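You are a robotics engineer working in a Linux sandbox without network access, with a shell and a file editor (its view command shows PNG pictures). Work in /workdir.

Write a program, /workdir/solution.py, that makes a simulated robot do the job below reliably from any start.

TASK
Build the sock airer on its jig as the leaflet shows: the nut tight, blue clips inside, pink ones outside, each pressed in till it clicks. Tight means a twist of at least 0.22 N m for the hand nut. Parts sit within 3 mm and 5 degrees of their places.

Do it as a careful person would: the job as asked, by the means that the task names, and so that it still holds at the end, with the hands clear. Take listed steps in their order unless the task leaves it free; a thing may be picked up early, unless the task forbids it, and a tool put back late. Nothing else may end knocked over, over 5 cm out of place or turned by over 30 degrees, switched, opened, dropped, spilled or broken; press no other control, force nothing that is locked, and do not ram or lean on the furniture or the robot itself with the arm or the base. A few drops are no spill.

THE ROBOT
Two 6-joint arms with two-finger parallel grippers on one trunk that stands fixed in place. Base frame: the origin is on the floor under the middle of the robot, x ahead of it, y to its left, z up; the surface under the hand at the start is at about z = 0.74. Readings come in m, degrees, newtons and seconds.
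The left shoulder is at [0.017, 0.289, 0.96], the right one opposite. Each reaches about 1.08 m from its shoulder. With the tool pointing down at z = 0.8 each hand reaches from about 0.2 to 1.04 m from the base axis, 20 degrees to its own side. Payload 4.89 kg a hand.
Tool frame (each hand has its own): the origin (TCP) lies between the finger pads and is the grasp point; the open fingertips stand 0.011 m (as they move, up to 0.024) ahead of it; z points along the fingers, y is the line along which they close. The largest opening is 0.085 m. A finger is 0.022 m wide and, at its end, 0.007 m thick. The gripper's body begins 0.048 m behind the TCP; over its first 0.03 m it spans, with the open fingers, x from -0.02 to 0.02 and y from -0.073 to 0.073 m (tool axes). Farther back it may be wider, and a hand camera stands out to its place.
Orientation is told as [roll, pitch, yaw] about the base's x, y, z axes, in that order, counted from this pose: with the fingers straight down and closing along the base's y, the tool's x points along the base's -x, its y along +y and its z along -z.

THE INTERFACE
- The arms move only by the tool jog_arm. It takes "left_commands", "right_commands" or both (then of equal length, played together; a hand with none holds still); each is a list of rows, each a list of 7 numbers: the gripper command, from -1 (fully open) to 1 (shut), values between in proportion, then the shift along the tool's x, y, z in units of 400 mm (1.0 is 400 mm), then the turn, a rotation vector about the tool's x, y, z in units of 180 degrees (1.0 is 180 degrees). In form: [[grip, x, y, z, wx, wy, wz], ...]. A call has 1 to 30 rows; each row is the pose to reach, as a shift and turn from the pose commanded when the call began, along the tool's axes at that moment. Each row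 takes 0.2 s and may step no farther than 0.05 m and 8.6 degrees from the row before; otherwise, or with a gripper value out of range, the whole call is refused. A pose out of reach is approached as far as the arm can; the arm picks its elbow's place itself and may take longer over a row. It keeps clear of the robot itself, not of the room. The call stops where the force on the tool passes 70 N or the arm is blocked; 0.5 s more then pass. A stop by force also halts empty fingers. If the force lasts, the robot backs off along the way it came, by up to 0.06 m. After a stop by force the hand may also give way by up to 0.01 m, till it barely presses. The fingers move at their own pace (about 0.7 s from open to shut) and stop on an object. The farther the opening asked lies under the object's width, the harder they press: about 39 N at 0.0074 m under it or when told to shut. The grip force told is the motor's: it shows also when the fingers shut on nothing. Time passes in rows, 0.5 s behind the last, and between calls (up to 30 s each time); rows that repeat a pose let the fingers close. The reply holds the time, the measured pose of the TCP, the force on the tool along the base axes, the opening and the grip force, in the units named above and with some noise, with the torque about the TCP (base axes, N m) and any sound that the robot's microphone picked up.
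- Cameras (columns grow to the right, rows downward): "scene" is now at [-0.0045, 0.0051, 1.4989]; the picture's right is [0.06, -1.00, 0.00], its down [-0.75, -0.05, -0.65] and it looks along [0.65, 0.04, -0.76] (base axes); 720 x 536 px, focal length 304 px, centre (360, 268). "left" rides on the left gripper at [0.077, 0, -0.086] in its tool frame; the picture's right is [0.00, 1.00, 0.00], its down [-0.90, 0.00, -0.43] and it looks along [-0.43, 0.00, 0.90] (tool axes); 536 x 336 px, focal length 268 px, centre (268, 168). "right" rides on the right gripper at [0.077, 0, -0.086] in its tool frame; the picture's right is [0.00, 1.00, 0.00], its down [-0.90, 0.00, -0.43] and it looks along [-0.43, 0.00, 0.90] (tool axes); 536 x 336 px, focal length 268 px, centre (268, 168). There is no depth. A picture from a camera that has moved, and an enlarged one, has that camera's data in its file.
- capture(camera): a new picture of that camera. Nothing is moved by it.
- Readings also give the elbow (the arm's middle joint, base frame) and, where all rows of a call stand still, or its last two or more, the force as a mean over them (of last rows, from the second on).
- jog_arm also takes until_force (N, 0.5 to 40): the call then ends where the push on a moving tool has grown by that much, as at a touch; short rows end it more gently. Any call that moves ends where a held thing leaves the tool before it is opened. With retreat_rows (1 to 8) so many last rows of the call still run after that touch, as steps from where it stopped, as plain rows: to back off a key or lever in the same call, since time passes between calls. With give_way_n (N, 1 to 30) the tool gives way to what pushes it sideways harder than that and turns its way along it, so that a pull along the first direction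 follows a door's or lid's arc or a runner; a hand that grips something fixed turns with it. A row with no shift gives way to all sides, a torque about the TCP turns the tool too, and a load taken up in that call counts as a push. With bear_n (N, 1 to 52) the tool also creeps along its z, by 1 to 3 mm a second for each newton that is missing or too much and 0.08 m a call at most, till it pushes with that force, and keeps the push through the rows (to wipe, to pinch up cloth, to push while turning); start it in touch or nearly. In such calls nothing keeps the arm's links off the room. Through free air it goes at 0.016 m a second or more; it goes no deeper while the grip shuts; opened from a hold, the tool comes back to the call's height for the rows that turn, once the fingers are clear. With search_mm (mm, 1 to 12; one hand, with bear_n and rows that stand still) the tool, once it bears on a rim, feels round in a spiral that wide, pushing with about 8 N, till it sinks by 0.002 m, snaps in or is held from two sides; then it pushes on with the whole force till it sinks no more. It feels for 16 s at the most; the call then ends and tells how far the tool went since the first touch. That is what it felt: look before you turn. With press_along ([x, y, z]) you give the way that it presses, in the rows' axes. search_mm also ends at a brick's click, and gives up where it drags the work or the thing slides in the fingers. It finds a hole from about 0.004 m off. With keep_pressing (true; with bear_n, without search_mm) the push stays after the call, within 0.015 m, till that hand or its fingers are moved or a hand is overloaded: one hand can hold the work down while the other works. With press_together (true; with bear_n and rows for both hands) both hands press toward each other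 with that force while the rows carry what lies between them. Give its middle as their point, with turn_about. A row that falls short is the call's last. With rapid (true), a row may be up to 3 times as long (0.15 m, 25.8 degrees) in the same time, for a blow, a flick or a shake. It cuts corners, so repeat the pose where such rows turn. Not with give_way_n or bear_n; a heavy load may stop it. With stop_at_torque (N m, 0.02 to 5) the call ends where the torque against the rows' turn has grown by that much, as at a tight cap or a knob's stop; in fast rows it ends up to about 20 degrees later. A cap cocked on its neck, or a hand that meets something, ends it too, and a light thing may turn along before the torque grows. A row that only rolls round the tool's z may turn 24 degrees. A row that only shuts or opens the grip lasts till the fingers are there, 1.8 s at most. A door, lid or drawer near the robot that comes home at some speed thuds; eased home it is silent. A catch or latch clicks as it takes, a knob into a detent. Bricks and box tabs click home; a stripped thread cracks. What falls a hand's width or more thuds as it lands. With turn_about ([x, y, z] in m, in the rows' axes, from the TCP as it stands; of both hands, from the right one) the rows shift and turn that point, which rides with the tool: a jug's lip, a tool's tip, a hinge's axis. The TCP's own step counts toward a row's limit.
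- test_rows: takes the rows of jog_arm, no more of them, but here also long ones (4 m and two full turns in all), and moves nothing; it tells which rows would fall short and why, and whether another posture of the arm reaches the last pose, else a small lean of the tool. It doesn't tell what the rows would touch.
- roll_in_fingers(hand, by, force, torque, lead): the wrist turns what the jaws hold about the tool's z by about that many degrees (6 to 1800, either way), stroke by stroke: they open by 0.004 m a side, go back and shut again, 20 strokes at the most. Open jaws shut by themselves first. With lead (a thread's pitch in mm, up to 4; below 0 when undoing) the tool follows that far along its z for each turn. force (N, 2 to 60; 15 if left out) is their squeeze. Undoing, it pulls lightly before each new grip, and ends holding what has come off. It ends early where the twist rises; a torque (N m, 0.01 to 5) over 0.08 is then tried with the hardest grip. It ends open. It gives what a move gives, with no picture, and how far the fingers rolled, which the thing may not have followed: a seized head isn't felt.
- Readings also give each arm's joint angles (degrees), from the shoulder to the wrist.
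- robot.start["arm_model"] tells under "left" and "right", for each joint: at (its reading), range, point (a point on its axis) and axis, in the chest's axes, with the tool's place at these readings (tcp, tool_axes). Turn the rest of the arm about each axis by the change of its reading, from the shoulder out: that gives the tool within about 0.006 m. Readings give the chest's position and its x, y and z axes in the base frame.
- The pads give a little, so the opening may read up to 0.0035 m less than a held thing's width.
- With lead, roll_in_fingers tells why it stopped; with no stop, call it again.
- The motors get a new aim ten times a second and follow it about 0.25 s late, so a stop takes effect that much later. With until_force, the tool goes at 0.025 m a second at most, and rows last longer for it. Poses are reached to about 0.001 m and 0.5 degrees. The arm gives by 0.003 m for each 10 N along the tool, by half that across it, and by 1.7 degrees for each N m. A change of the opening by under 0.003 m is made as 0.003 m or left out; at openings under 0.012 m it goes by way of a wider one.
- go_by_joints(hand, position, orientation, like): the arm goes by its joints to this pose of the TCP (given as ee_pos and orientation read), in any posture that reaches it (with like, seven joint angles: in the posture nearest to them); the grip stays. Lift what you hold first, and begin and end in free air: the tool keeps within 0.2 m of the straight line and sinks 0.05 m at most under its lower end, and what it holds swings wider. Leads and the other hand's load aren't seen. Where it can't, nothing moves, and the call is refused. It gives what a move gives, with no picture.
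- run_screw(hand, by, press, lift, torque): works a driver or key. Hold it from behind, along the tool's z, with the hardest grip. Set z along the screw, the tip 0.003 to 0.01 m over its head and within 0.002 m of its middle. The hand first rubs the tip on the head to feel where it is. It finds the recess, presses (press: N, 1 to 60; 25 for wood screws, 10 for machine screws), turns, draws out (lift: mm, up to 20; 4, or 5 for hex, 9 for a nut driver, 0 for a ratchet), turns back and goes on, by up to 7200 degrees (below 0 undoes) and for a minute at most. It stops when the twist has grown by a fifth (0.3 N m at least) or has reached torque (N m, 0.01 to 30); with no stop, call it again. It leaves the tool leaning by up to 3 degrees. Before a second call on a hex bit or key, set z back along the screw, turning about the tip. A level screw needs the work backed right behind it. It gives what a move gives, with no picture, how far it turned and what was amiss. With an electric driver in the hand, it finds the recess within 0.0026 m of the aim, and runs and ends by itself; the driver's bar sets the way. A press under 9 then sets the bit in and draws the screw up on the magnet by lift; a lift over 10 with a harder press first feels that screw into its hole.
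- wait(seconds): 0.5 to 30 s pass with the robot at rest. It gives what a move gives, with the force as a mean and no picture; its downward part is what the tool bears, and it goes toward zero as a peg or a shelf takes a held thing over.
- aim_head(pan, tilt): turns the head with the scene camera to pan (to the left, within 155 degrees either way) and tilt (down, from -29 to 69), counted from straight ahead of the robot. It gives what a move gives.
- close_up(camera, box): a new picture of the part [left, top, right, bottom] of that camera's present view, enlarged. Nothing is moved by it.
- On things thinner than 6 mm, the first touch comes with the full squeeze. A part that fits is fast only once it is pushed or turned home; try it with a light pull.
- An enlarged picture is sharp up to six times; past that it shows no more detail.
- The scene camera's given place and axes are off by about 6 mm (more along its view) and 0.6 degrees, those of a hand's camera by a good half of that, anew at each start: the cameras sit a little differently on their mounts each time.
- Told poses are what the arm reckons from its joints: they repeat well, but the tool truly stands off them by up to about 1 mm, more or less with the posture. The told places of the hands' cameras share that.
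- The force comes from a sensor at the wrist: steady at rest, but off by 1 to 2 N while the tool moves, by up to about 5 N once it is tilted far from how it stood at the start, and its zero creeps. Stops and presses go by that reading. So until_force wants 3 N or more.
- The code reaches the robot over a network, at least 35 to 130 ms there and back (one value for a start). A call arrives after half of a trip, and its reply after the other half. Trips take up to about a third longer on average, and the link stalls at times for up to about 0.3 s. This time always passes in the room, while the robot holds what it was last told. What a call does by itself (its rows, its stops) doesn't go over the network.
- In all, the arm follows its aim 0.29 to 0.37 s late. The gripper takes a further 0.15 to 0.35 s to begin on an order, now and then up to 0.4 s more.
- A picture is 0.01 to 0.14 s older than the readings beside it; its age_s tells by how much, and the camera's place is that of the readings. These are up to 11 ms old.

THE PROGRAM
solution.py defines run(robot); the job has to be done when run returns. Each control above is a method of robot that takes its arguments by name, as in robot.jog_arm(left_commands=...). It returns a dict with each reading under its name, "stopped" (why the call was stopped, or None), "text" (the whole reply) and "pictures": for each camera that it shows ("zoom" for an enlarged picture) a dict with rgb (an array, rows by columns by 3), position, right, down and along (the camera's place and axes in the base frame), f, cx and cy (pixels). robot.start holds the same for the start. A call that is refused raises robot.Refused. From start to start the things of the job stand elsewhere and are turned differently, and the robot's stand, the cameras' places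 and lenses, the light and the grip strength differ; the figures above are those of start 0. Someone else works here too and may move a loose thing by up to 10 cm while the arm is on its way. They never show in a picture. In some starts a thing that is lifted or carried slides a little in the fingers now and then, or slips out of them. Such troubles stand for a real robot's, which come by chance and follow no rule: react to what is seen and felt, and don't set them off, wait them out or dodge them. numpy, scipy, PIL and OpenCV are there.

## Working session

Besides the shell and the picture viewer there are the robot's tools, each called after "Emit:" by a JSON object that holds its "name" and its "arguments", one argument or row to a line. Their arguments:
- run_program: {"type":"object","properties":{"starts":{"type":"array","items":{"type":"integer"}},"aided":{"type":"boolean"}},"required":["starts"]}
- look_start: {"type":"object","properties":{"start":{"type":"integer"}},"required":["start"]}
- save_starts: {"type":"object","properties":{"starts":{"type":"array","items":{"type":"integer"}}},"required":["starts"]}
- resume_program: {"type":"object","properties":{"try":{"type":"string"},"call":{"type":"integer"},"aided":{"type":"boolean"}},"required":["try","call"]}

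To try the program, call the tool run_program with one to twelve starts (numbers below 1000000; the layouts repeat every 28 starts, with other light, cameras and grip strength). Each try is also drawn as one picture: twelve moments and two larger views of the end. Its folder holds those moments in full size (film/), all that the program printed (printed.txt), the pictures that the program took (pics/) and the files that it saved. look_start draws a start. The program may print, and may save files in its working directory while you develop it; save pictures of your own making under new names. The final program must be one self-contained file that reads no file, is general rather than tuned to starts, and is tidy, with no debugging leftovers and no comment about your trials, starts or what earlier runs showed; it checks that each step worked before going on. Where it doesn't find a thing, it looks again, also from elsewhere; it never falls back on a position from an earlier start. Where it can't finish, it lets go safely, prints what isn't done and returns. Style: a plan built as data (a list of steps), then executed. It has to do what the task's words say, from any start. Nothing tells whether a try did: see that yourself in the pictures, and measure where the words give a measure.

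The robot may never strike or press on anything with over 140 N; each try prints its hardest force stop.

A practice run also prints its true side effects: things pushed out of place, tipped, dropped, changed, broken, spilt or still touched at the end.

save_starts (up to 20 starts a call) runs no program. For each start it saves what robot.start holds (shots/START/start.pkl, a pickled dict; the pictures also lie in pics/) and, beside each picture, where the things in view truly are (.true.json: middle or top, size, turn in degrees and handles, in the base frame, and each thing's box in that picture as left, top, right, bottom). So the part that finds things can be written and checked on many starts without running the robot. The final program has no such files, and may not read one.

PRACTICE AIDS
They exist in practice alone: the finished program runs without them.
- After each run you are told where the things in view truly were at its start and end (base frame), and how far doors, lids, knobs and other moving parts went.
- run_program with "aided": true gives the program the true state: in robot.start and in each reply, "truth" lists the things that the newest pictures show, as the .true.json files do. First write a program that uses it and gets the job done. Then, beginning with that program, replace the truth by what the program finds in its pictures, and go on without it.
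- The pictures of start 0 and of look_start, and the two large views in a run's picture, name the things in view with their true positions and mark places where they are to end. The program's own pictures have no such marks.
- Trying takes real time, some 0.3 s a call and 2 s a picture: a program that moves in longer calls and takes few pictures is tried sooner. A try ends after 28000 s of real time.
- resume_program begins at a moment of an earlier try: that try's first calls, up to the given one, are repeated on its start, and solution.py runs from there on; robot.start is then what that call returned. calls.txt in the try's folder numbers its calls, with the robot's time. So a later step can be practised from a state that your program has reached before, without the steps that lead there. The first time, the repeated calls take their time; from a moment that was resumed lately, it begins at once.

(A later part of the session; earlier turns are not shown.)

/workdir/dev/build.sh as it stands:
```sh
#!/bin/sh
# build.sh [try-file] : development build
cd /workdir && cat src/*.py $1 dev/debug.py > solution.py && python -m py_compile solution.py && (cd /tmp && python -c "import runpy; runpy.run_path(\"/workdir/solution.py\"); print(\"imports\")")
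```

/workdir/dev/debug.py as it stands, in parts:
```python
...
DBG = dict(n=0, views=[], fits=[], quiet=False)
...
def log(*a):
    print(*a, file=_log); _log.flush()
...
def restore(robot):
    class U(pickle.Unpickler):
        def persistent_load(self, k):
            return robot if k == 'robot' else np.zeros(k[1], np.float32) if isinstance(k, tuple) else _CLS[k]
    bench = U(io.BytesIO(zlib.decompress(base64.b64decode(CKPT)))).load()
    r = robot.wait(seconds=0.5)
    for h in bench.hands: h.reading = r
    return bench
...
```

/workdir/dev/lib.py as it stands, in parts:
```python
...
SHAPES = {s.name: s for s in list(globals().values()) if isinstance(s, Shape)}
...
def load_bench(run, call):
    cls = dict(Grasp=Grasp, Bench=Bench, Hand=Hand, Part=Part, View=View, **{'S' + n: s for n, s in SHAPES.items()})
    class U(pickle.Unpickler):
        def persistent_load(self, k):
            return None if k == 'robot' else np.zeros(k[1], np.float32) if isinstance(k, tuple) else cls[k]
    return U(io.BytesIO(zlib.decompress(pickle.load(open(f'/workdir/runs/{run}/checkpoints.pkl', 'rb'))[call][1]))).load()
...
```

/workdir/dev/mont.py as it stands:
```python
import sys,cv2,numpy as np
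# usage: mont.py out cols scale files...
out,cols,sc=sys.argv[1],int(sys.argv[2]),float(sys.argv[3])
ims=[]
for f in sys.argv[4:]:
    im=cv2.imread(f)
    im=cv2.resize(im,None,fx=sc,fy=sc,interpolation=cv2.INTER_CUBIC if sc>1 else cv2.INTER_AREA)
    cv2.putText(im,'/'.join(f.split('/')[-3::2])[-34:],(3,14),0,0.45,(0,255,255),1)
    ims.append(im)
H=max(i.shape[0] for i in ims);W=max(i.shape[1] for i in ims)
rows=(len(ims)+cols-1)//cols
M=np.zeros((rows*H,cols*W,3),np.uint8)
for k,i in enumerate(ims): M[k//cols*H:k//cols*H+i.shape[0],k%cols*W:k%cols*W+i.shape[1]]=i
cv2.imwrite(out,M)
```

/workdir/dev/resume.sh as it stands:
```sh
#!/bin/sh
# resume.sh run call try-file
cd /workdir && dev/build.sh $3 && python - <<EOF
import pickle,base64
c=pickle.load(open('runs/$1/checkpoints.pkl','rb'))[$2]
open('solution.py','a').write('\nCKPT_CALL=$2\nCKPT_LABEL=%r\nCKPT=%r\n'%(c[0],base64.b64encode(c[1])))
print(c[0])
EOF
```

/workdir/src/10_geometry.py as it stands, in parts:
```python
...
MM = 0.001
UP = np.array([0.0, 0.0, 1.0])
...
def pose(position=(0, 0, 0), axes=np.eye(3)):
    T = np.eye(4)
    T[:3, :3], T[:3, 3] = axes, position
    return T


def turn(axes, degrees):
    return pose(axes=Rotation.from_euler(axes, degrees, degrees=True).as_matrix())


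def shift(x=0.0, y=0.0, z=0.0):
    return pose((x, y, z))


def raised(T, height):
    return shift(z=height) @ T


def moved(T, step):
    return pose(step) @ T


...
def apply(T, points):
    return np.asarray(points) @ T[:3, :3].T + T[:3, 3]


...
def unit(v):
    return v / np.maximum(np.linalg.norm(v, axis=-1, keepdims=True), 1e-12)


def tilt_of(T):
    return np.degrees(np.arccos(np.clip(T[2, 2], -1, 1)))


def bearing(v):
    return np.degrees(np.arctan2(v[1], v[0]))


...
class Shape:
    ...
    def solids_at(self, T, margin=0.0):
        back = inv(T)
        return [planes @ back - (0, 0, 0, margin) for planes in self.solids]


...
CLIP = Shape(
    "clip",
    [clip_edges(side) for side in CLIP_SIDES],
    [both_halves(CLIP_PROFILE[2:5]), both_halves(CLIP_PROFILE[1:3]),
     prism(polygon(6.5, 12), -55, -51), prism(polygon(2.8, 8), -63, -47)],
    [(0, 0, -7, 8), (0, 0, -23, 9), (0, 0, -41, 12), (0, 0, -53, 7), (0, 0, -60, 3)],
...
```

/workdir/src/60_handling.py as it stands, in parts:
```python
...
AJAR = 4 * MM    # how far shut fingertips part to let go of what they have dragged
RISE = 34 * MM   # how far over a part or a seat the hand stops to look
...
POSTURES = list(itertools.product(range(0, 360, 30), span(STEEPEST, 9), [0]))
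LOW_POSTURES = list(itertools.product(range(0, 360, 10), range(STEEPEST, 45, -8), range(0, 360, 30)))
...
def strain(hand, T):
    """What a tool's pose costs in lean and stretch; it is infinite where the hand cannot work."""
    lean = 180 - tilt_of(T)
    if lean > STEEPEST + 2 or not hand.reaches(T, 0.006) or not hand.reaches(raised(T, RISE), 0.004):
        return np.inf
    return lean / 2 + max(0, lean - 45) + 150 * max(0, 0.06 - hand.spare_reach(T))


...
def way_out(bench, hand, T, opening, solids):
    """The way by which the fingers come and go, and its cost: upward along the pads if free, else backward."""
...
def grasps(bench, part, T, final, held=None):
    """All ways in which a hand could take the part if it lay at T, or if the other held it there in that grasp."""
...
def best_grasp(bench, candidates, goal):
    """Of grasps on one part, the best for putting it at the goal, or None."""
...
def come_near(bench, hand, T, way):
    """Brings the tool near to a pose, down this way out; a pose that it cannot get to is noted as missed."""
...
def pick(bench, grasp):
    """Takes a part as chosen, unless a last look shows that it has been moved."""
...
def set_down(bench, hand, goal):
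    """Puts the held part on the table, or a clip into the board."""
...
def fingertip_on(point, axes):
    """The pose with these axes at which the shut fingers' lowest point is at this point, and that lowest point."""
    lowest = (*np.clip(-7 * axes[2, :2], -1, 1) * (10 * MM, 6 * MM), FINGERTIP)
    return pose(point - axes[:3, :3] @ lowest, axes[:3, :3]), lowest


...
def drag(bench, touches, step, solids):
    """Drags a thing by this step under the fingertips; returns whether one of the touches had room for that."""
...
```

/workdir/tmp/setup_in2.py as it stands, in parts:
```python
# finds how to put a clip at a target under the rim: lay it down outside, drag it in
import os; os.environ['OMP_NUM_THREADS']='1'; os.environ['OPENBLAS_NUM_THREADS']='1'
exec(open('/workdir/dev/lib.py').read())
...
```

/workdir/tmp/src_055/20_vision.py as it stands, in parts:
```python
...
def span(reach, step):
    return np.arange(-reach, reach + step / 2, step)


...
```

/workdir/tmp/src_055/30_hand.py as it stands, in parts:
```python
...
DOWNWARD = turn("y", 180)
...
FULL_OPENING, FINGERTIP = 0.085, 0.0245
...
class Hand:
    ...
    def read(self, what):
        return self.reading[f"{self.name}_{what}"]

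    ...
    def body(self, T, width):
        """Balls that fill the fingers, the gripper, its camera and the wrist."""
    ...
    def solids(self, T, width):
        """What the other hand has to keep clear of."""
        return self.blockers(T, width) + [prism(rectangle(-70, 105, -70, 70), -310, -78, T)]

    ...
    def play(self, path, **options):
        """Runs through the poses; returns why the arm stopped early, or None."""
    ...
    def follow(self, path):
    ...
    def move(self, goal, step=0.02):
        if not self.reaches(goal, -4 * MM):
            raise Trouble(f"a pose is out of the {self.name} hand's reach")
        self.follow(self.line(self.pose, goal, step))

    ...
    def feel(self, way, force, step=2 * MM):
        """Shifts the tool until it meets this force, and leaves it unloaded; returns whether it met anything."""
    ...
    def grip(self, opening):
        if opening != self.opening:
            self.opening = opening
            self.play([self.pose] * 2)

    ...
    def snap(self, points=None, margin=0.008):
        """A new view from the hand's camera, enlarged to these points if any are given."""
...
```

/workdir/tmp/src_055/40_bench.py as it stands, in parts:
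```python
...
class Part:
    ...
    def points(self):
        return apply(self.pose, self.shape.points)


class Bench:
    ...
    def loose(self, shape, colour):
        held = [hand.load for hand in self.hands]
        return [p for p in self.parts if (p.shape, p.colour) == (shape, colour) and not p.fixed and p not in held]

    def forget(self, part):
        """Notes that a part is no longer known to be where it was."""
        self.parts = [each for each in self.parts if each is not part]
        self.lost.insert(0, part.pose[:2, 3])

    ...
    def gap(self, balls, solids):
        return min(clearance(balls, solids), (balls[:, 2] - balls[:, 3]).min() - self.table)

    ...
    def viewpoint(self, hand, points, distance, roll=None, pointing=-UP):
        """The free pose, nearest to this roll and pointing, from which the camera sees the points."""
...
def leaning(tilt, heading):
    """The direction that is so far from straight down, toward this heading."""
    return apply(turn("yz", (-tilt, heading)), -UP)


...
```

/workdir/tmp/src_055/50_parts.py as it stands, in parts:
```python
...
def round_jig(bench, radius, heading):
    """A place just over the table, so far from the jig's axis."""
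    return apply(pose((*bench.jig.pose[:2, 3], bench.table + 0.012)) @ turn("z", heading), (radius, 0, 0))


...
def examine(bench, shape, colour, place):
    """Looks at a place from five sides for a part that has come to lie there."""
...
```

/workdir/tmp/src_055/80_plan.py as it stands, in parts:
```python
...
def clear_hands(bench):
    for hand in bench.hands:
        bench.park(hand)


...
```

```bash
cd /workdir && cat > dev/try_touch.py <<'EOF'


def run(robot):
    bench = restore(robot); DBG['bench'] = bench
    clip = bench.loose(CLIP, 'pink')[0]; hand = bench.hands[1]
    goal = pose((0.66, -0.27, bench.table + 0.0063)) @ turn('z', 180) @ turn('x', 90) @ shift(z=0.031)
    g = best_grasp(bench, grasps(bench, clip, clip.pose, False), goal)
    pick(bench, g); set_down(bench, g.hand, g.goal)
    def find(clip):
        bench.forget(clip); examine(bench, CLIP, 'pink', clip.points.mean(0)); return bench.loose(CLIP, 'pink')[0]
    clip = find(clip); side = 1
    for (lean, roll), z, direction in itertools.product(((56, 30), (56, 90), (64, 0)), (-53, -50), ('axial', 'side')):
        axis = unit(-clip.pose[:3, 2] * (1, 1, 0))
        point = apply(clip.pose, (0, 0, z * MM)) + UP * 7 * MM
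        T, _ = min((fingertip_on(point, turn('ZYZ', (bearing(axis) + 15, lean, roll + k)) @ DOWNWARD) for k in (0, 180)), key=lambda t: strain(hand, t[0]) + way_out(bench, hand, t[0], 0, bench.solids([clip]))[1])
        way, _ = way_out(bench, hand, T, 0, bench.solids([clip]))
        side *= -1 if direction == 'side' else 1
        step = 0.02 * (axis if direction == 'axial' else side * np.cross(UP, axis))
        before = clip.pose
        ok = drag(bench, [(0, hand, T, -T[:3, 2])], step, bench.solids([clip]))
        clip = find(clip)
        d = apply(clip.pose, (0, 0, -0.05)) - apply(before, (0, 0, -0.05))
        print(lean, roll, z, direction, ok, 'along step %.1f' % (d @ unit(step) / MM), 'axial %.1f' % (d @ axis / MM), 'turned %.0f' % (bearing(apply(turn('z', -bearing(axis)), -clip.pose[:3, 2]))), 'flat %.2f' % abs(clip.pose[2, 1]))
    clear_hands(bench)
EOF
dev/resume.sh 056_start161 437 dev/try_touch.py
```

```text
imports
fit pink clip 6
```

Emit:
{"name": "resume_program", "arguments": {
  "try": "056_start161",
  "call": 437,
  "aided": true
}}

```text
start 161: the program ran to its end; ended at 1672 s after 269 calls; force stops 0; side effects: none; picture: runs/058_start161/film.png
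truly, at the start (base frame, m): airer arm middle [0.959, 0.124, 0.747], turned -45.0 degrees; airer arm middle [0.642, 0.331, 0.747], turned -42.0 degrees; airer arm middle [0.748, 0.535, 0.747], turned 102.0 degrees; airer arm middle [0.593, 0.518, 0.747], turned -32.0 degrees; airer arm middle [0.714, 0.432, 0.747], turned 12.0 degrees; airer arm middle [0.81, 0.382, 0.747], turned 88.0 degrees; sock clip middle [0.905, -0.231, 0.778], turned 7.0 degrees; sock clip middle [0.853, -0.237, 0.778], turned 7.0 degrees; sock clip middle [0.796, -0.198, 0.778], turned 7.0 degrees; sock clip middle [0.899, -0.186, 0.778], turned 7.0 degrees; sock clip middle [0.785, -0.107, 0.778], turned 7.0 degrees; sock clip middle [0.79, -0.152, 0.778], turned 7.0 degrees; sock clip middle [0.837, -0.1, 0.778], turned 7.0 degrees; sock clip middle [0.848, -0.192, 0.778], turned 7.0 degrees; sock clip middle [0.894, -0.14, 0.778], turned 7.0 degrees; sock clip middle [0.842, -0.146, 0.778], turned 7.0 degrees
truly, at the end (base frame, m): airer arm middle [0.727, -0.031, 0.825], turned -88.0 degrees; airer arm middle [0.796, 0.011, 0.825], turned -28.0 degrees; airer arm middle [0.655, 0.008, 0.825], turned -149.0 degrees; airer arm middle [0.654, 0.089, 0.825], turned 152.0 degrees; airer arm middle [0.724, 0.131, 0.825], turned 91.0 degrees; airer arm middle [0.794, 0.092, 0.825], turned 32.0 degrees; sock clip middle [0.658, 0.01, 0.854], turned 31.0 degrees; sock clip middle [0.657, 0.087, 0.854], turned -28.0 degrees; sock clip middle [0.791, 0.091, 0.854], turned 32.0 degrees; sock clip middle [0.724, 0.128, 0.854], turned 91.0 degrees; sock clip middle [0.727, -0.028, 0.854], turned 92.0 degrees; sock clip middle [0.794, 0.012, 0.854], turned -28.0 degrees; sock clip middle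 [0.841, -0.014, 0.854], turned -28.0 degrees; sock clip middle [0.611, -0.018, 0.854], turned 31.0 degrees; sock clip middle [0.609, 0.113, 0.854], turned -28.0 degrees; sock clip middle [0.723, 0.182, 0.854], turned 91.0 degrees
56 30 -53 axial True along step 1.1 axial 1.1 turned -7 flat 1.00
56 30 -53 side True along step 9.5 axial -6.2 turned 4 flat 1.00
56 30 -50 axial True along step 1.3 axial 1.3 turned -6 flat 1.00
56 30 -50 side True along step -2.0 axial -0.6 turned 0 flat 1.00
56 90 -53 axial True along step -0.2 axial -0.2 turned 1 flat 1.00
56 90 -53 side True along step 8.8 axial -4.5 turned -10 flat 1.00
56 90 -50 axial True along step -2.6 axial -2.6 turned 4 flat 1.00
56 90 -50 side True along step 1.2 axial -6.2 turned 10 flat 1.00
64 0 -53 axial True along step -1.7 axial -1.7 turned -0 flat 1.00
64 0 -53 side True along step 0.7 axial -5.9 turned -3 flat 1.00
64 0 -50 axial True along step -0.3 axial -0.3 turned 5 flat 1.00
64 0 -50 side True along step -45.3 axial 62.2 turned -19 flat 1.00
```

```bash
cd /workdir && grep "until_force\|MAKE_OUT" runs/058_start161/log.txt | cut -c1-170 | sed 's/MAKE_OUT clip [0-9]* \[[^]]*\]/MO/; s/stopped in //; s/(right hand)//' | sed -n 4,60p; grep -l "DRAG_FREE -> True" runs/0{3,4,5}*/log.txt
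```

```text
MO -> [660.5 -238.5 745.7 | -91.06 -2.74 -0.87] seen 0.86
    t1082.8 r 30 {'until_force': 4} [0.663, -0.3045, 0.7777] [36.6, 45.9, -29.9] F [0.0, -0.6, 0.8] w 0.0 32.8 
    t1084.4 r 11 {'until_force': 4} [0.6637, -0.3047, 0.7755] [36.6, 45.9, -29.8] F [0.3, 0.2, 2.3] w 0.0 32.7 row 5 : touch
    t1087.6 r 12 {'until_force': 20} [0.6624, -0.3245, 0.7724] [36.6, 45.9, -29.9] F [0.3, 0.1, 0.8] w 0.0 33.4 
MO -> [667.5 -240.2 746.3 | 90.49 1.93 171.70] seen 0.93
    t1132.8 r 30 {'until_force': 4} [0.6622, -0.3059, 0.7775] [36.0, 46.2, -37.8] F [-0.2, -0.2, 0.7] w 0.0 32.7 
    t1134.5 r 11 {'until_force': 4} [0.6627, -0.3065, 0.7754] [36.2, 46.2, -37.7] F [0.3, -0.2, 2.4] w 0.0 32.4 row 5 : touch
    t1137.7 r 12 {'until_force': 20} [0.6422, -0.3038, 0.7721] [36.5, 46.1, -37.6] F [0.2, -0.6, 0.8] w 0.0 32.7 
MO -> [655.6 -232.3 745.8 | -90.92 -1.97 -4.40] seen 0.86
    t1182.2 r 30 {'until_force': 4} [0.6536, -0.2955, 0.7766] [36.3, 45.9, -33.8] F [-0.1, -0.4, 1.1] w 0.0 36.1 
    t1183.8 r 11 {'until_force': 4} [0.6542, -0.2956, 0.7757] [36.3, 45.9, -33.8] F [0.2, -0.4, 1.9] w 0.0 36.5 row 5 : touch
    t1186.9 r 12 {'until_force': 20} [0.6525, -0.3155, 0.7723] [36.3, 45.9, -33.8] F [0.3, -0.3, 0.9] w 0.0 36.4 
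MO -> [659.3 -234.2 746.0 | 90.60 1.50 169.14] seen 0.92
    t1231.6 r 30 {'until_force': 4} [0.6513, -0.2973, 0.7764] [36.4, 45.7, -40.1] F [-0.3, -0.6, 0.8] w 0.0 29.5 
    t1233.1 r 11 {'until_force': 4} [0.6518, -0.2975, 0.7753] [36.5, 45.7, -40.1] F [0.0, -0.4, 1.9] w 0.0 28.9 row 5 : touch
    t1236.3 r 12 {'until_force': 20} [0.6709, -0.3014, 0.7722] [36.4, 45.7, -40.1] F [-0.3, -0.3, 0.8] w 0.0 29.0 
MO -> [657.2 -233.1 746.3 | 90.72 1.39 169.48] seen 0.94
    t1280.3 r 30 {'until_force': 4} [0.6485, -0.3025, 0.7729] [55.7, 0.1, 4.5] F [-0.3, -0.1, 1.2] w 0.0 33.3 
    t1282.0 r 11 {'until_force': 4} [0.6488, -0.3028, 0.7702] [55.7, 0.1, 4.5] F [-0.1, -0.6, 1.7] w 0.0 33.6 row 6 : touch
    t1285.2 r 12 {'until_force': 20} [0.6455, -0.322, 0.767] [55.7, 0.0, 4.5] F [0.0, -0.1, 0.8] w 0.0 33.4 
MO -> [657.4 -232.9 745.9 | 90.94 3.32 170.18] seen 0.88
    t1330.6 r 30 {'until_force': 4} [0.6502, -0.3021, 0.7729] [55.8, -0.2, 5.0] F [-0.3, -0.3, 1.0] w 0.0 36.3 
    t1332.3 r 11 {'until_force': 4} [0.6502, -0.302, 0.7704] [55.8, -0.2, 5.0] F [-0.1, -0.4, 1.3] w 0.0 36.3 row 5 : touch
    t1335.5 r 12 {'until_force': 20} [0.6307, -0.2995, 0.7686] [56.0, 0.0, 4.9] F [1.3, -2.3, 4.5] w 0.0 35.4 
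MO -> [658.2 -229.3 746.3 | -91.01 -1.03 -20.12] seen 0.91
    t1381.5 r 30 {'until_force': 4} [0.6396, -0.2939, 0.7724] [56.1, 0.0, -5.3] F [-0.6, -0.5, 0.9] w 0.0 35.6 
    t1383.2 r 11 {'until_force': 4} [0.6395, -0.2934, 0.7702] [56.1, -0.1, -5.3] F [-0.2, -0.5, 1.7] w 0.0 36.0 row 5 : touch
    t1386.3 r 12 {'until_force': 20} [0.6327, -0.3121, 0.7671] [55.8, 0.1, -4.9] F [-0.1, -0.1, 1.0] w 0.0 34.8 
MO -> [650.9 -224.0 745.8 | 90.92 1.33 164.21] seen 0.92
    t1431.2 r 30 {'until_force': 4} [0.6363, -0.2887, 0.7724] [55.9, -0.2, -1.0] F [-0.2, -0.5, 1.4] w 0.0 35.7 
    t1432.9 r 11 {'until_force': 4} [0.6367, -0.2887, 0.7699] [56.0, -0.2, -1.0] F [-0.1, 0.0, 2.1] w 0.0 35.7 row 5 : touch
    t1436.4 r 12 {'until_force': 20} [0.6554, -0.2956, 0.7694] [56.2, 0.1, -0.8] F [-3.1, -2.7, 7.6] w 0.0 35.6 
MO -> [645.1 -216.7 745.7 | -91.11 -5.02 -5.65] seen 0.83
    t1483.4 r 30 {'until_force': 4} [0.6431, -0.287, 0.7739] [-0.6, 64.2, -81.3] F [0.1, -0.6, 1.6] w 0.0 36.6 
    t1484.8 r 11 {'until_force': 4} [0.6433, -0.2877, 0.7725] [-0.6, 64.2, -81.3] F [0.6, -0.3, 1.3] w 0.0 36.7 row 4 : touch
    t1488.0 r 12 {'until_force': 20} [0.6411, -0.3077, 0.7699] [-0.6, 64.2, -81.2] F [0.4, -0.1, 1.6] w 0.0 35.9 
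MO -> [645.0 -215.0 746.1 | 90.71 2.10 173.94] seen 0.96
    t1534.2 r 30 {'until_force': 4} [0.6419, -0.2853, 0.7733] [-0.3, 64.2, -81.4] F [0.4, -0.4, 2.0] w 0.0 36.1 
    t1535.6 r 11 {'until_force': 4} [0.6423, -0.2856, 0.7728] [-0.3, 64.2, -81.4] F [0.5, -0.5, 2.7] w 0.0 35.1 row 4 : touch
    t1538.7 r 12 {'until_force': 20} [0.6228, -0.2849, 0.7718] [-0.5, 64.0, -81.3] F [0.6, -3.5, 8.7] w 0.0 36.1 
MO -> [647.7 -209.4 745.9 | 90.67 0.47 170.82] seen 0.96
    t1585.1 r 30 {'until_force': 4} [0.6417, -0.2761, 0.7732] [0.1, 64.0, -84.2] F [0.0, -0.4, 2.3] w 0.0 36.5 
    t1586.5 r 11 {'until_force': 4} [0.6421, -0.2765, 0.7731] [0.0, 64.1, -84.2] F [-0.2, -0.6, 2.6] w 0.0 35.7 row 4 : touch
    t1589.6 r 12 {'until_force': 20} [0.6386, -0.2964, 0.7696] [0.1, 64.0, -84.2] F [0.2, -0.5, 1.2] w 0.0 35.6 
MO -> [644.3 -208.7 746.4 | -90.70 -1.00 -4.10] seen 0.94
    t1634.8 r 30 {'until_force': 4} [0.6439, -0.2764, 0.773] [-0.1, 63.9, -79.1] F [0.8, -0.8, 1.4] w 0.0 33.4 
    t1637.7 r 11 {'until_force': 4} [0.644, -0.2762, 0.7624] [-0.1, 63.9, -79.1] F [0.3, -0.7, 1.7] w 0.0 32.2 
MO -> [610.7 -271.4 746.3 | -90.24 0.69 -23.10] seen 0.89
runs/048_start101/log.txt
runs/048_start86/log.txt
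runs/048_start91/log.txt
runs/048_start93/log.txt
runs/048_start95/log.txt
runs/048_start96/log.txt
runs/051_start23/log.txt
runs/051_start27/log.txt
runs/051_start5/log.txt
runs/051_start96/log.txt
runs/052_start20/log.txt
runs/052_start27/log.txt
runs/052_start5/log.txt
runs/053_start205/log.txt
runs/053_start207/log.txt
```

```bash
cd /workdir && cat > tmp/drags.py <<'EOF'
exec(open('/workdir/dev/lib.py').read())
import re,sys
def P(s):
    v=list(map(float,re.findall(r'-?\d+\.\d+',s))); return pose(np.array(v[:3])/1000)@turn('xyz',v[3:6])
for f in sorted(sum((glob.glob(f'runs/{a}*/log.txt') for a in sys.argv[1:]),[])):
    L=open(f).read().split('\n')
    for i,l in enumerate(L):
        if l.startswith('DRAG_FREE -> True'):
            j=max(k for k in range(i) if L[k].startswith('DRAG_FREE ['))
            A,B=P(L[j]),P(l)
            d=[x for x in L[j:i] if "'until_force': 20" in x]
            m=next((x for x in L[i:] if x.startswith('MAKE_OUT') and '->' in x),None)
            if not d or not m: print(f.split('/')[1],'no stroke' if not d else 'no make_out'); continue
            o=eval(re.findall(r'\[[^]]*\]',d[0])[1]); F=re.findall(r'\[[^]]*\]',d[0])[2]
            C=P(m.split('->')[1]); S=SHAPES[m.split()[1]]; c=S.points.mean(0)
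            want=apply(B,c)-apply(A,c); got=apply(C,c)-apply(A,c)
            print(f.split('/')[1],S.name,'lean %.0f'%tilt_of(turn('xyz',o)),'want %.0f got %.0f off %.0f'%(np.linalg.norm(want)*1e3,got@unit(want)*1e3,np.linalg.norm(got-want)*1e3),F,'z %.0f flat %.1f'%(A[2,3]*1e3,abs(A[2,1])))
EOF
python tmp/drags.py 029 03 04 051 052 053
```

```text
048_start101 clip lean 36 want 45 got 2 off 43 [-0.2, -0.8, -0.6] z 745 flat 0.0
048_start101 clip lean 36 want 45 got 4 off 41 [-0.7, 0.1, -0.1] z 746 flat 0.0
048_start101 clip lean 27 want 45 got 1 off 44 [0.2, 0.3, -0.1] z 746 flat 0.0
048_start101 clip lean 45 want 45 got 17 off 28 [-0.2, -0.1, -0.3] z 747 flat 0.0
048_start101 clip lean 0 want 45 got 43 off 2 [-1.8, -1.1, 5.4] z 746 flat 1.0
048_start86 clip lean 0 want 25 got 26 off 1 [-0.2, 2.2, 6.9] z 745 flat 1.0
048_start91 clip lean 0 want 45 got 44 off 2 [2.1, -0.9, 5.0] z 747 flat 1.0
048_start93 arm lean 27 want 70 got 68 off 3 [0.4, 0.4, 3.8] z 752 flat 0.0
048_start93 clip lean 18 want 100 got 95 off 8 [-3.4, -1.0, 7.8] z 747 flat 1.0
048_start93 clip lean 0 want 25 got 25 off 0 [-0.9, 1.7, 6.6] z 746 flat 1.0
048_start93 clip lean 45 want 25 got 11 off 15 [3.5, -1.5, -1.9] z 745 flat 0.0
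048_start93 clip lean 27 want 45 got 0 off 45 [0.1, -0.5, -0.9] z 746 flat 1.0
048_start93 clip lean 27 want 70 got 1 off 69 [0.2, -0.6, -1.3] z 746 flat 1.0
048_start93 clip lean 37 want 25 got 25 off 1 [1.3, -1.4, 4.8] z 746 flat 1.0
048_start95 arm lean 1 want 25 got 26 off 2 [1.9, -1.5, 6.9] z 751 flat 0.0
048_start95 clip lean 45 want 70 got -3 off 73 [0.0, -0.6, 2.3] z 746 flat 1.0
048_start95 clip lean 54 want 70 got 74 off 4 [2.1, -0.5, 10.7] z 746 flat 1.0
048_start95 clip lean 63 want 70 got 2 off 68 [0.4, -0.9, 4.3] z 746 flat 0.0
048_start95 clip lean 63 want 70 got -1 off 71 [-0.2, -1.7, 3.8] z 747 flat 1.0
048_start95 clip lean 54 want 70 got 5 off 65 [0.2, -1.4, 3.4] z 746 flat 0.0
048_start95 clip lean 54 want 45 got -0 off 45 [0.0, -1.0, 3.6] z 746 flat 0.0
048_start95 clip lean 54 want 45 got -8 off 53 [0.4, -0.9, 3.5] z 745 flat 0.0
048_start95 clip lean 54 want 45 got 0 off 45 [0.4, -0.5, 4.2] z 745 flat 0.0
048_start95 clip lean 63 want 45 got 0 off 45 [1.3, 0.2, 3.3] z 746 flat 0.0
048_start95 clip lean 72 want 70 got 12 off 58 [1.0, -0.6, 4.2] z 745 flat 0.0
048_start96 nut lean 37 want 45 got 6 off 64 [-0.5, -0.3, 3.9] z 764 flat 0.0
051_start23 no make_out
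051_start27 no make_out
051_start5 no stroke
051_start96 no make_out
052_start20 no make_out
052_start27 no make_out
052_start5 no make_out
053_start205 arm lean 27 want 70 got 69 off 1 [-0.8, 1.6, 4.3] z 751 flat 0.0
053_start205 arm lean 45 want 70 got 69 off 2 [0.9, 2.1, 7.0] z 751 flat 0.0
053_start207 arm lean 1 want 25 got 24 off 1 [0.6, -1.4, 5.2] z 751 flat 0.0
```

```bash
cd /workdir && cat > dev/try_touch.py <<'EOF'


def run(robot):
    bench = restore(robot); DBG['bench'] = bench
    clip = bench.loose(CLIP, 'pink')[0]; hand = bench.hands[1]
    goal = pose((0.62, -0.27, bench.table + 0.0063)) @ turn('z', 180) @ turn('x', 90) @ shift(z=0.031)
    g = best_grasp(bench, grasps(bench, clip, clip.pose, False), goal)
    pick(bench, g); set_down(bench, g.hand, g.goal)
    def find(clip):
        bench.forget(clip); examine(bench, CLIP, 'pink', clip.points.mean(0)); return bench.loose(CLIP, 'pink')[0]
    clip = find(clip); side = 1; eye = bench.hands[0]; n = 0
    for lean, z, direction in ((64, -50, 'axial'), (64, -35, 'axial'), (64, -14, 'axial'), (64, -35, 'side'), (64, -14, 'side'), (36, -35, 'axial'), (36, -35, 'side')):
        axis = unit(-clip.pose[:3, 2] * (1, 1, 0))
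        point = apply(clip.pose, (0, 0, z * MM)) + UP * 6 * MM
        T, _ = min((fingertip_on(point, turn('ZYZ', (bearing(axis), lean, k)) @ DOWNWARD) for k in (0, 180)), key=lambda t: strain(hand, t[0]) + way_out(bench, hand, t[0], 0, bench.solids([clip]))[1])
        side *= -1 if direction == 'side' else 1
        step = 0.02 * (axis if direction == 'axial' else side * np.cross(UP, axis))
        before = clip.pose
        hand.grip(0); come_near(bench, hand, T, UP)
        eye.grip(FULL_OPENING)
        eye.follow(bench.way(eye, bench.viewpoint(eye, clip.points, 0.3, 0, leaning(50, -50))))
        def shot(k):
            cv2.imwrite('d%d_%d.png' % (n, k), eye.snap(clip.points, 0.02).picture['rgb'][..., ::-1])
            return list(hand.read('ft_force'))
        hand.feel(-UP * (RISE - 0.008), 4); hand.feel(-UP * 0.016, 4, 1 * MM); F = [shot(0)]
        P = raised(hand.pose, -3 * MM)
        hand.play([P], until_force=20); F.append(shot(1))
        hand.play([moved(P, step * k) for k in (0.1, 0.2, 0.3)], until_force=20); F.append(shot(2))
        hand.play([moved(P, step * k) for k in np.linspace(0.4, 1, 7)], until_force=20); F.append(shot(3))
        hand.grip(AJAR); hand.move(raised(hand.pose, RISE), 0.008)
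        clip = find(clip); n += 1
        d = apply(clip.pose, (0, 0, z * MM)) - apply(before, (0, 0, z * MM))
        print(lean, z, direction, 'along step %.1f' % (d @ unit(step) / MM), 'axial %.1f' % (d @ axis / MM), 'flat %.2f' % abs(clip.pose[2, 1]), F)
    clear_hands(bench)
EOF
dev/resume.sh 056_start161 437 dev/try_touch.py
```

```text
imports
fit pink clip 6
```

Emit:
{"name": "resume_program", "arguments": {
  "try": "056_start161",
  "call": 437
}}

```text
start 161: the program ran to its end; ended at 1376 s after 174 calls; force stops 0; side effects: none; picture: runs/059_start161/film.png
truly, at the start (base frame, m): airer arm middle [0.959, 0.124, 0.747], turned -45.0 degrees; airer arm middle [0.642, 0.331, 0.747], turned -42.0 degrees; airer arm middle [0.748, 0.535, 0.747], turned 102.0 degrees; airer arm middle [0.593, 0.518, 0.747], turned -32.0 degrees; airer arm middle [0.714, 0.432, 0.747], turned 12.0 degrees; airer arm middle [0.81, 0.382, 0.747], turned 88.0 degrees; sock clip middle [0.905, -0.231, 0.778], turned 7.0 degrees; sock clip middle [0.853, -0.237, 0.778], turned 7.0 degrees; sock clip middle [0.796, -0.198, 0.778], turned 7.0 degrees; sock clip middle [0.899, -0.186, 0.778], turned 7.0 degrees; sock clip middle [0.785, -0.107, 0.778], turned 7.0 degrees; sock clip middle [0.79, -0.152, 0.778], turned 7.0 degrees; sock clip middle [0.837, -0.1, 0.778], turned 7.0 degrees; sock clip middle [0.848, -0.192, 0.778], turned 7.0 degrees; sock clip middle [0.894, -0.14, 0.778], turned 7.0 degrees; sock clip middle [0.842, -0.146, 0.778], turned 7.0 degrees
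truly, at the end (base frame, m): airer arm middle [0.727, -0.031, 0.825], turned -88.0 degrees; airer arm middle [0.796, 0.011, 0.825], turned -28.0 degrees; airer arm middle [0.654, 0.089, 0.825], turned 152.0 degrees; airer arm middle [0.724, 0.131, 0.825], turned 91.0 degrees; airer arm middle [0.794, 0.092, 0.825], turned 32.0 degrees; sock clip middle [0.657, 0.087, 0.854], turned -28.0 degrees; sock clip middle [0.791, 0.091, 0.854], turned 32.0 degrees; sock clip middle [0.724, 0.128, 0.854], turned 91.0 degrees; sock clip middle [0.727, -0.028, 0.854], turned 92.0 degrees; sock clip middle [0.794, 0.012, 0.854], turned -28.0 degrees; sock clip middle [0.841, -0.014, 0.854], turned -28.0 degrees; sock clip middle [0.609, 0.113, 0.854], turned -28.0 degrees; sock clip middle [0.723, 0.182, 0.854], turned 91.0 degrees; sock clip middle [0.636, -0.293, 0.746], turned 169.0 degrees; sock clip middle [0.837, 0.119, 0.854], turned 32.0 degrees; hand nut middle [0.725, 0.05, 0.842], turned -129.0 degrees
64 -50 axial along step -11.4 axial -11.4 flat 0.05 [[-0.1, 0.1, 2.0], [-0.2, 0.3, 9.7], [-1.6, 1.0, 16.6], [-0.7, 0.0, 0.5]]
64 -35 axial along step 6.7 axial 6.7 flat 0.04 [[0.2, 0.0, 1.2], [-2.1, 0.2, 10.0], [-2.7, 12.9, 22.7], [-0.5, -0.2, 1.9]]
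64 -14 axial along step 7.7 axial 7.7 flat 0.04 [[0.1, -0.2, 1.1], [-2.1, -0.1, 10.9], [-3.6, 13.3, 22.3], [0.0, -0.4, 1.0]]
64 -35 side along step -1.8 axial -0.2 flat 0.04 [[0.2, -0.3, 1.5], [-2.0, 0.2, 10.5], [7.9, 0.0, 18.4], [-0.4, -0.2, 0.9]]
64 -14 side along step -4.7 axial -1.5 flat 1.00 [[-0.4, -0.1, 1.7], [-2.1, 0.2, 10.9], [-10.3, 1.2, 24.4], [-0.5, -0.5, 1.0]]
CRASH Trouble('stopped in row 4 (right hand): the held thing left the tool; the commanded pose is now the measured one')
```

```bash
cd /workdir && python dev/mont.py tmp/a.png 4 0.65 runs/059_start161/d[0-4]_?.png && tail -12 runs/059_start161/log.txt | cut -c1-200
```

```text
    ~~~~^^^^^^^
  File "solution.py", line 2060, in run
    hand.grip(AJAR); hand.move(raised(hand.pose, RISE), 0.008)
                     ~~~~~~~~~^^^^^^^^^^^^^^^^^^^^^^^^^^^^^^^^
  File "solution.py", line 682, in move
    self.follow(self.line(self.pose, goal, step))
    ~~~~~~~~~~~^^^^^^^^^^^^^^^^^^^^^^^^^^^^^^^^^^
  File "solution.py", line 665, in follow
    raise Trouble(stopped)
<run_path>.Trouble: stopped in row 4 (right hand): the held thing left the tool; the commanded pose is now the measured one

REAL 256 s, cpu 67 s
```

View /workdir/tmp/a.png

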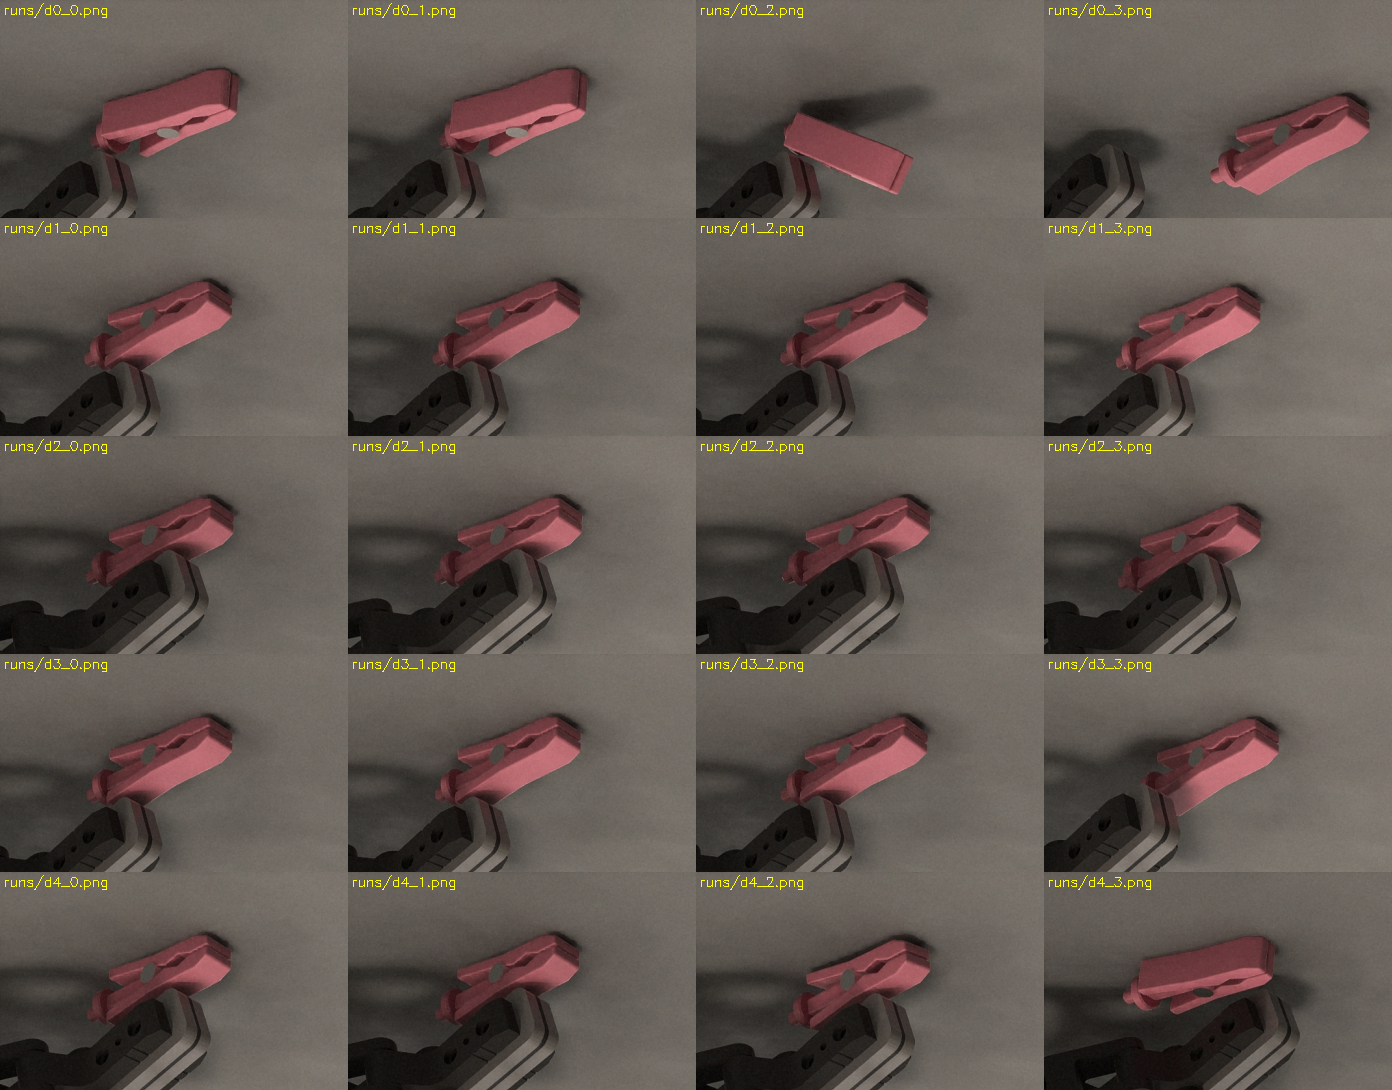

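```bash
cd /workdir && cat > tmp/cover3.py <<'EOF'
import os; os.environ['OMP_NUM_THREADS']='1'; os.environ['OPENBLAS_NUM_THREADS']='1'
exec(open('/workdir/dev/lib.py').read())
import time,sys,collections
cases=[('056_start161 437 0.137 -10 182.8 0:NONE').split()]+[l.split() for f in (1,2) for l in open(f'tmp/cov2_{f}.txt') if 'grasp' not in l]
for cs in cases[int(sys.argv[1])::2]:
    run,call,r,h,yaw=cs[0],int(cs[1]),*map(float,cs[2:5]); t=time.time()
    b=load_bench(run,call); b.parts=[q for q in b.parts if q not in b.loose(CLIP,'pink')]
    c=round_jig(b,r,h); c[2]=b.table+0.0063
    T0=pose(c)@turn('z',yaw)@turn('x',90)@shift(z=0.031)
    solids=b.solids()+CLIP.solids_at(T0)
    cnt=collections.Counter()
    for z,hand,heading,lean,(w,o) in itertools.product((-4,-23,-41,-56),b.hands,range(0,360,10),span(72,8),((30,0),(45,8),(45,-8),(60,16),(60,-16),(75,24),(75,-24))):
        p=apply(T0,(0,0,z*MM)); p[2]=b.table+2*MM
        T,_=fingertip_on(p,turn('ZY',(heading,lean))@DOWNWARD); T=T@shift(y=o*MM)
        if np.linalg.norm((apply(T,(0,0,-0.128))-b.jig.pose[:3,3])[:2])<0.15: continue
        if strain(hand,T)<np.inf and b.gap(hand.body(raised(T,2*MM),w*MM),solids)>0 and way_out(b,hand,T,w*MM,solids)[1]<np.inf: cnt[w]+=1
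    print(run[4:],'%.3f %.0f %.0f'%(r,h,yaw),cs[5],dict(sorted(cnt.items())),'%.0fs'%(time.time()-t),flush=True)
EOF
(python tmp/cover3.py 0 > tmp/cov3_0.txt 2>&1 & python tmp/cover3.py 1 > tmp/cov3_1.txt 2>&1; wait); cat tmp/cov3_?.txt
```

```text
start161 0.137 -10 183 0:NONE {} 8s
start207 0.147 31 330 0:drag {} 12s
start198 0.131 -63 53 0:drag {30: 15, 45: 28, 60: 20, 75: 19} 14s
start210 0.138 -20 347 0:drag {30: 1, 45: 1, 60: 1, 75: 3} 9s
start206 0.115 -79 76 0:drag {30: 3, 45: 7, 60: 4, 75: 6} 16s
start206 0.122 -64 249 0:drag {30: 3, 45: 31, 60: 19, 75: 28} 16s
start207 0.129 -4 48 0:NONE {} 7s
start209 0.123 -0 303 0:NONE {} 10s
start216 0.130 -8 103 0:NONE {} 12s
start210 0.116 -13 218 0:NONE {} 6s
start90 0.117 -110 202 0:drag {30: 5, 45: 44, 60: 46, 75: 39} 21s
start96 0.138 -69 246 0:drag {45: 48, 60: 57, 75: 35} 16s
start96 0.155 22 250 0:drag {} 6s
start209 0.120 -112 78 0:drag {45: 1, 60: 1, 75: 4} 23s
start201 0.158 32 276 0:drag {} 8s
start205 0.136 158 7 0:drag {30: 12, 45: 79, 60: 80, 75: 96} 33s
start207 0.133 -67 107 0:drag {45: 2, 60: 4, 75: 26} 15s
start201 0.158 -72 75 0:drag {30: 11, 45: 66, 60: 92, 75: 138} 22s
start209 0.143 -146 198 0:drag {30: 10, 45: 61, 60: 74, 75: 126} 37s
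start207 0.145 -59 119 0:drag {45: 8, 60: 12, 75: 64} 16s
start206 0.132 170 22 0:drag {30: 14, 45: 88, 60: 95, 75: 102} 33s
start90 0.116 -73 232 0:drag {30: 5, 45: 25, 60: 15, 75: 19} 16s
start201 0.135 -96 242 0:drag {30: 1, 45: 34, 60: 27, 75: 28} 21s
start96 0.150 -49 297 0:drag {30: 2, 45: 8, 60: 8, 75: 34} 12s
start203 0.104 -92 275 0:NONE {45: 1, 60: 1, 75: 4} 11s
start198 0.158 -15 106 0:NONE {} 5s
start210 0.122 -73 137 0:drag {45: 18, 60: 20, 75: 19} 15s
start207 0.127 -13 326 0:NONE {} 7s
start216 0.102 16 134 0:NONE {} 7s
start198 0.109 -85 241 0:drag {45: 9, 60: 9, 75: 13} 13s
start206 0.131 -71 279 0:drag {45: 1, 60: 2, 75: 13} 17s
start206 0.124 -101 214 0:drag {30: 1, 45: 19, 60: 21, 75: 19} 21s
start204 0.154 -16 139 0:drag {30: 2, 45: 15, 60: 27, 75: 60} 21s
start216 0.112 -19 65 0:NONE {} 10s
start90 0.106 -168 176 0:NONE {45: 2, 60: 4, 75: 3} 22s
start206 0.147 -97 107 0:drag {75: 9} 27s
start96 0.146 10 67 0:NONE {} 5s
```

```bash
cd /workdir && python - <<'EOF'
s=open('tmp/cover3.py').read()
i=s.index("    for z,hand"); j=s.index("    print(run")
s=s[:i]+'''    out=unit((c-b.jig.pose[:3,3])*(1,1,0)); pts=[]
    for (z,x),sg in itertools.product(((-3,13),(-23,15),(-41,18),(-59,11),(-59,16)),(1,-1)):
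        if (-sg*T0[:3,0])@unit((apply(T0,(0,0,z*MM))-b.jig.pose[:3,3])*(1,1,0))>0: pts.append((z,apply(T0,(sg*x*MM,0,z*MM))))
    A=[turn('ZYZ',a)@DOWNWARD for a in POSTURES+LOW_POSTURES]
    for (z,p),hand,axes in itertools.product(pts,b.hands,A):
        p[2]=b.table+2*MM
        T,_=fingertip_on(p,axes)
        if np.linalg.norm((apply(T,(0,0,-0.128))-b.jig.pose[:3,3])[:2])<0.15: continue
        if strain(hand,T)<np.inf and b.gap(hand.body(raised(T,2*MM),0),solids)>0 and way_out(b,hand,T,0,solids)[1]<np.inf: cnt[z]+=1
'''+s[j:]
open('tmp/cover4.py','w').write(s)
EOF
(python tmp/cover4.py 0 > tmp/cov4_0.txt 2>&1 & python tmp/cover4.py 1 > tmp/cov4_1.txt 2>&1; wait); cat tmp/cov4_?.txt | sort -k5,5 -s
```

```text
start161 0.137 -10 183 0:NONE {-59: 3} 4s
start207 0.129 -4 48 0:NONE {-3: 5} 4s
start209 0.123 -0 303 0:NONE {-59: 11} 5s
start216 0.130 -8 103 0:NONE {-3: 6} 5s
start210 0.116 -13 218 0:NONE {-59: 6} 4s
start203 0.104 -92 275 0:NONE {} 7s
start198 0.158 -15 106 0:NONE {} 3s
start207 0.127 -13 326 0:NONE {} 4s
start216 0.102 16 134 0:NONE {} 4s
start216 0.112 -19 65 0:NONE {-3: 6} 6s
start90 0.106 -168 176 0:NONE {} 15s
start96 0.146 10 67 0:NONE {-3: 2} 3s
start207 0.147 31 330 0:drag {-59: 59, -41: 3} 6s
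start198 0.131 -63 53 0:drag {-3: 6} 6s
start210 0.138 -20 347 0:drag {} 4s
start206 0.115 -79 76 0:drag {} 9s
start206 0.122 -64 249 0:drag {-59: 25} 9s
start90 0.117 -110 202 0:drag {-59: 27} 13s
start96 0.138 -69 246 0:drag {-59: 51} 7s
start96 0.155 22 250 0:drag {} 3s
start209 0.120 -112 78 0:drag {} 14s
start201 0.158 32 276 0:drag {} 4s
start205 0.136 158 7 0:drag {-59: 189} 18s
start207 0.133 -67 107 0:drag {} 8s
start201 0.158 -72 75 0:drag {-3: 2} 8s
start209 0.143 -146 198 0:drag {-59: 53} 18s
start207 0.145 -59 119 0:drag {-59: 2} 7s
start206 0.132 170 22 0:drag {-59: 156} 18s
start90 0.116 -73 232 0:drag {-59: 33} 9s
start201 0.135 -96 242 0:drag {-59: 29} 10s
start96 0.150 -49 297 0:drag {} 5s
start210 0.122 -73 137 0:drag {-59: 13} 9s
start198 0.109 -85 241 0:drag {} 8s
start206 0.131 -71 279 0:drag {} 9s
start206 0.124 -101 214 0:drag {-59: 33} 12s
start204 0.154 -16 139 0:drag {} 7s
start206 0.147 -97 107 0:drag {-59: 145} 15s
```

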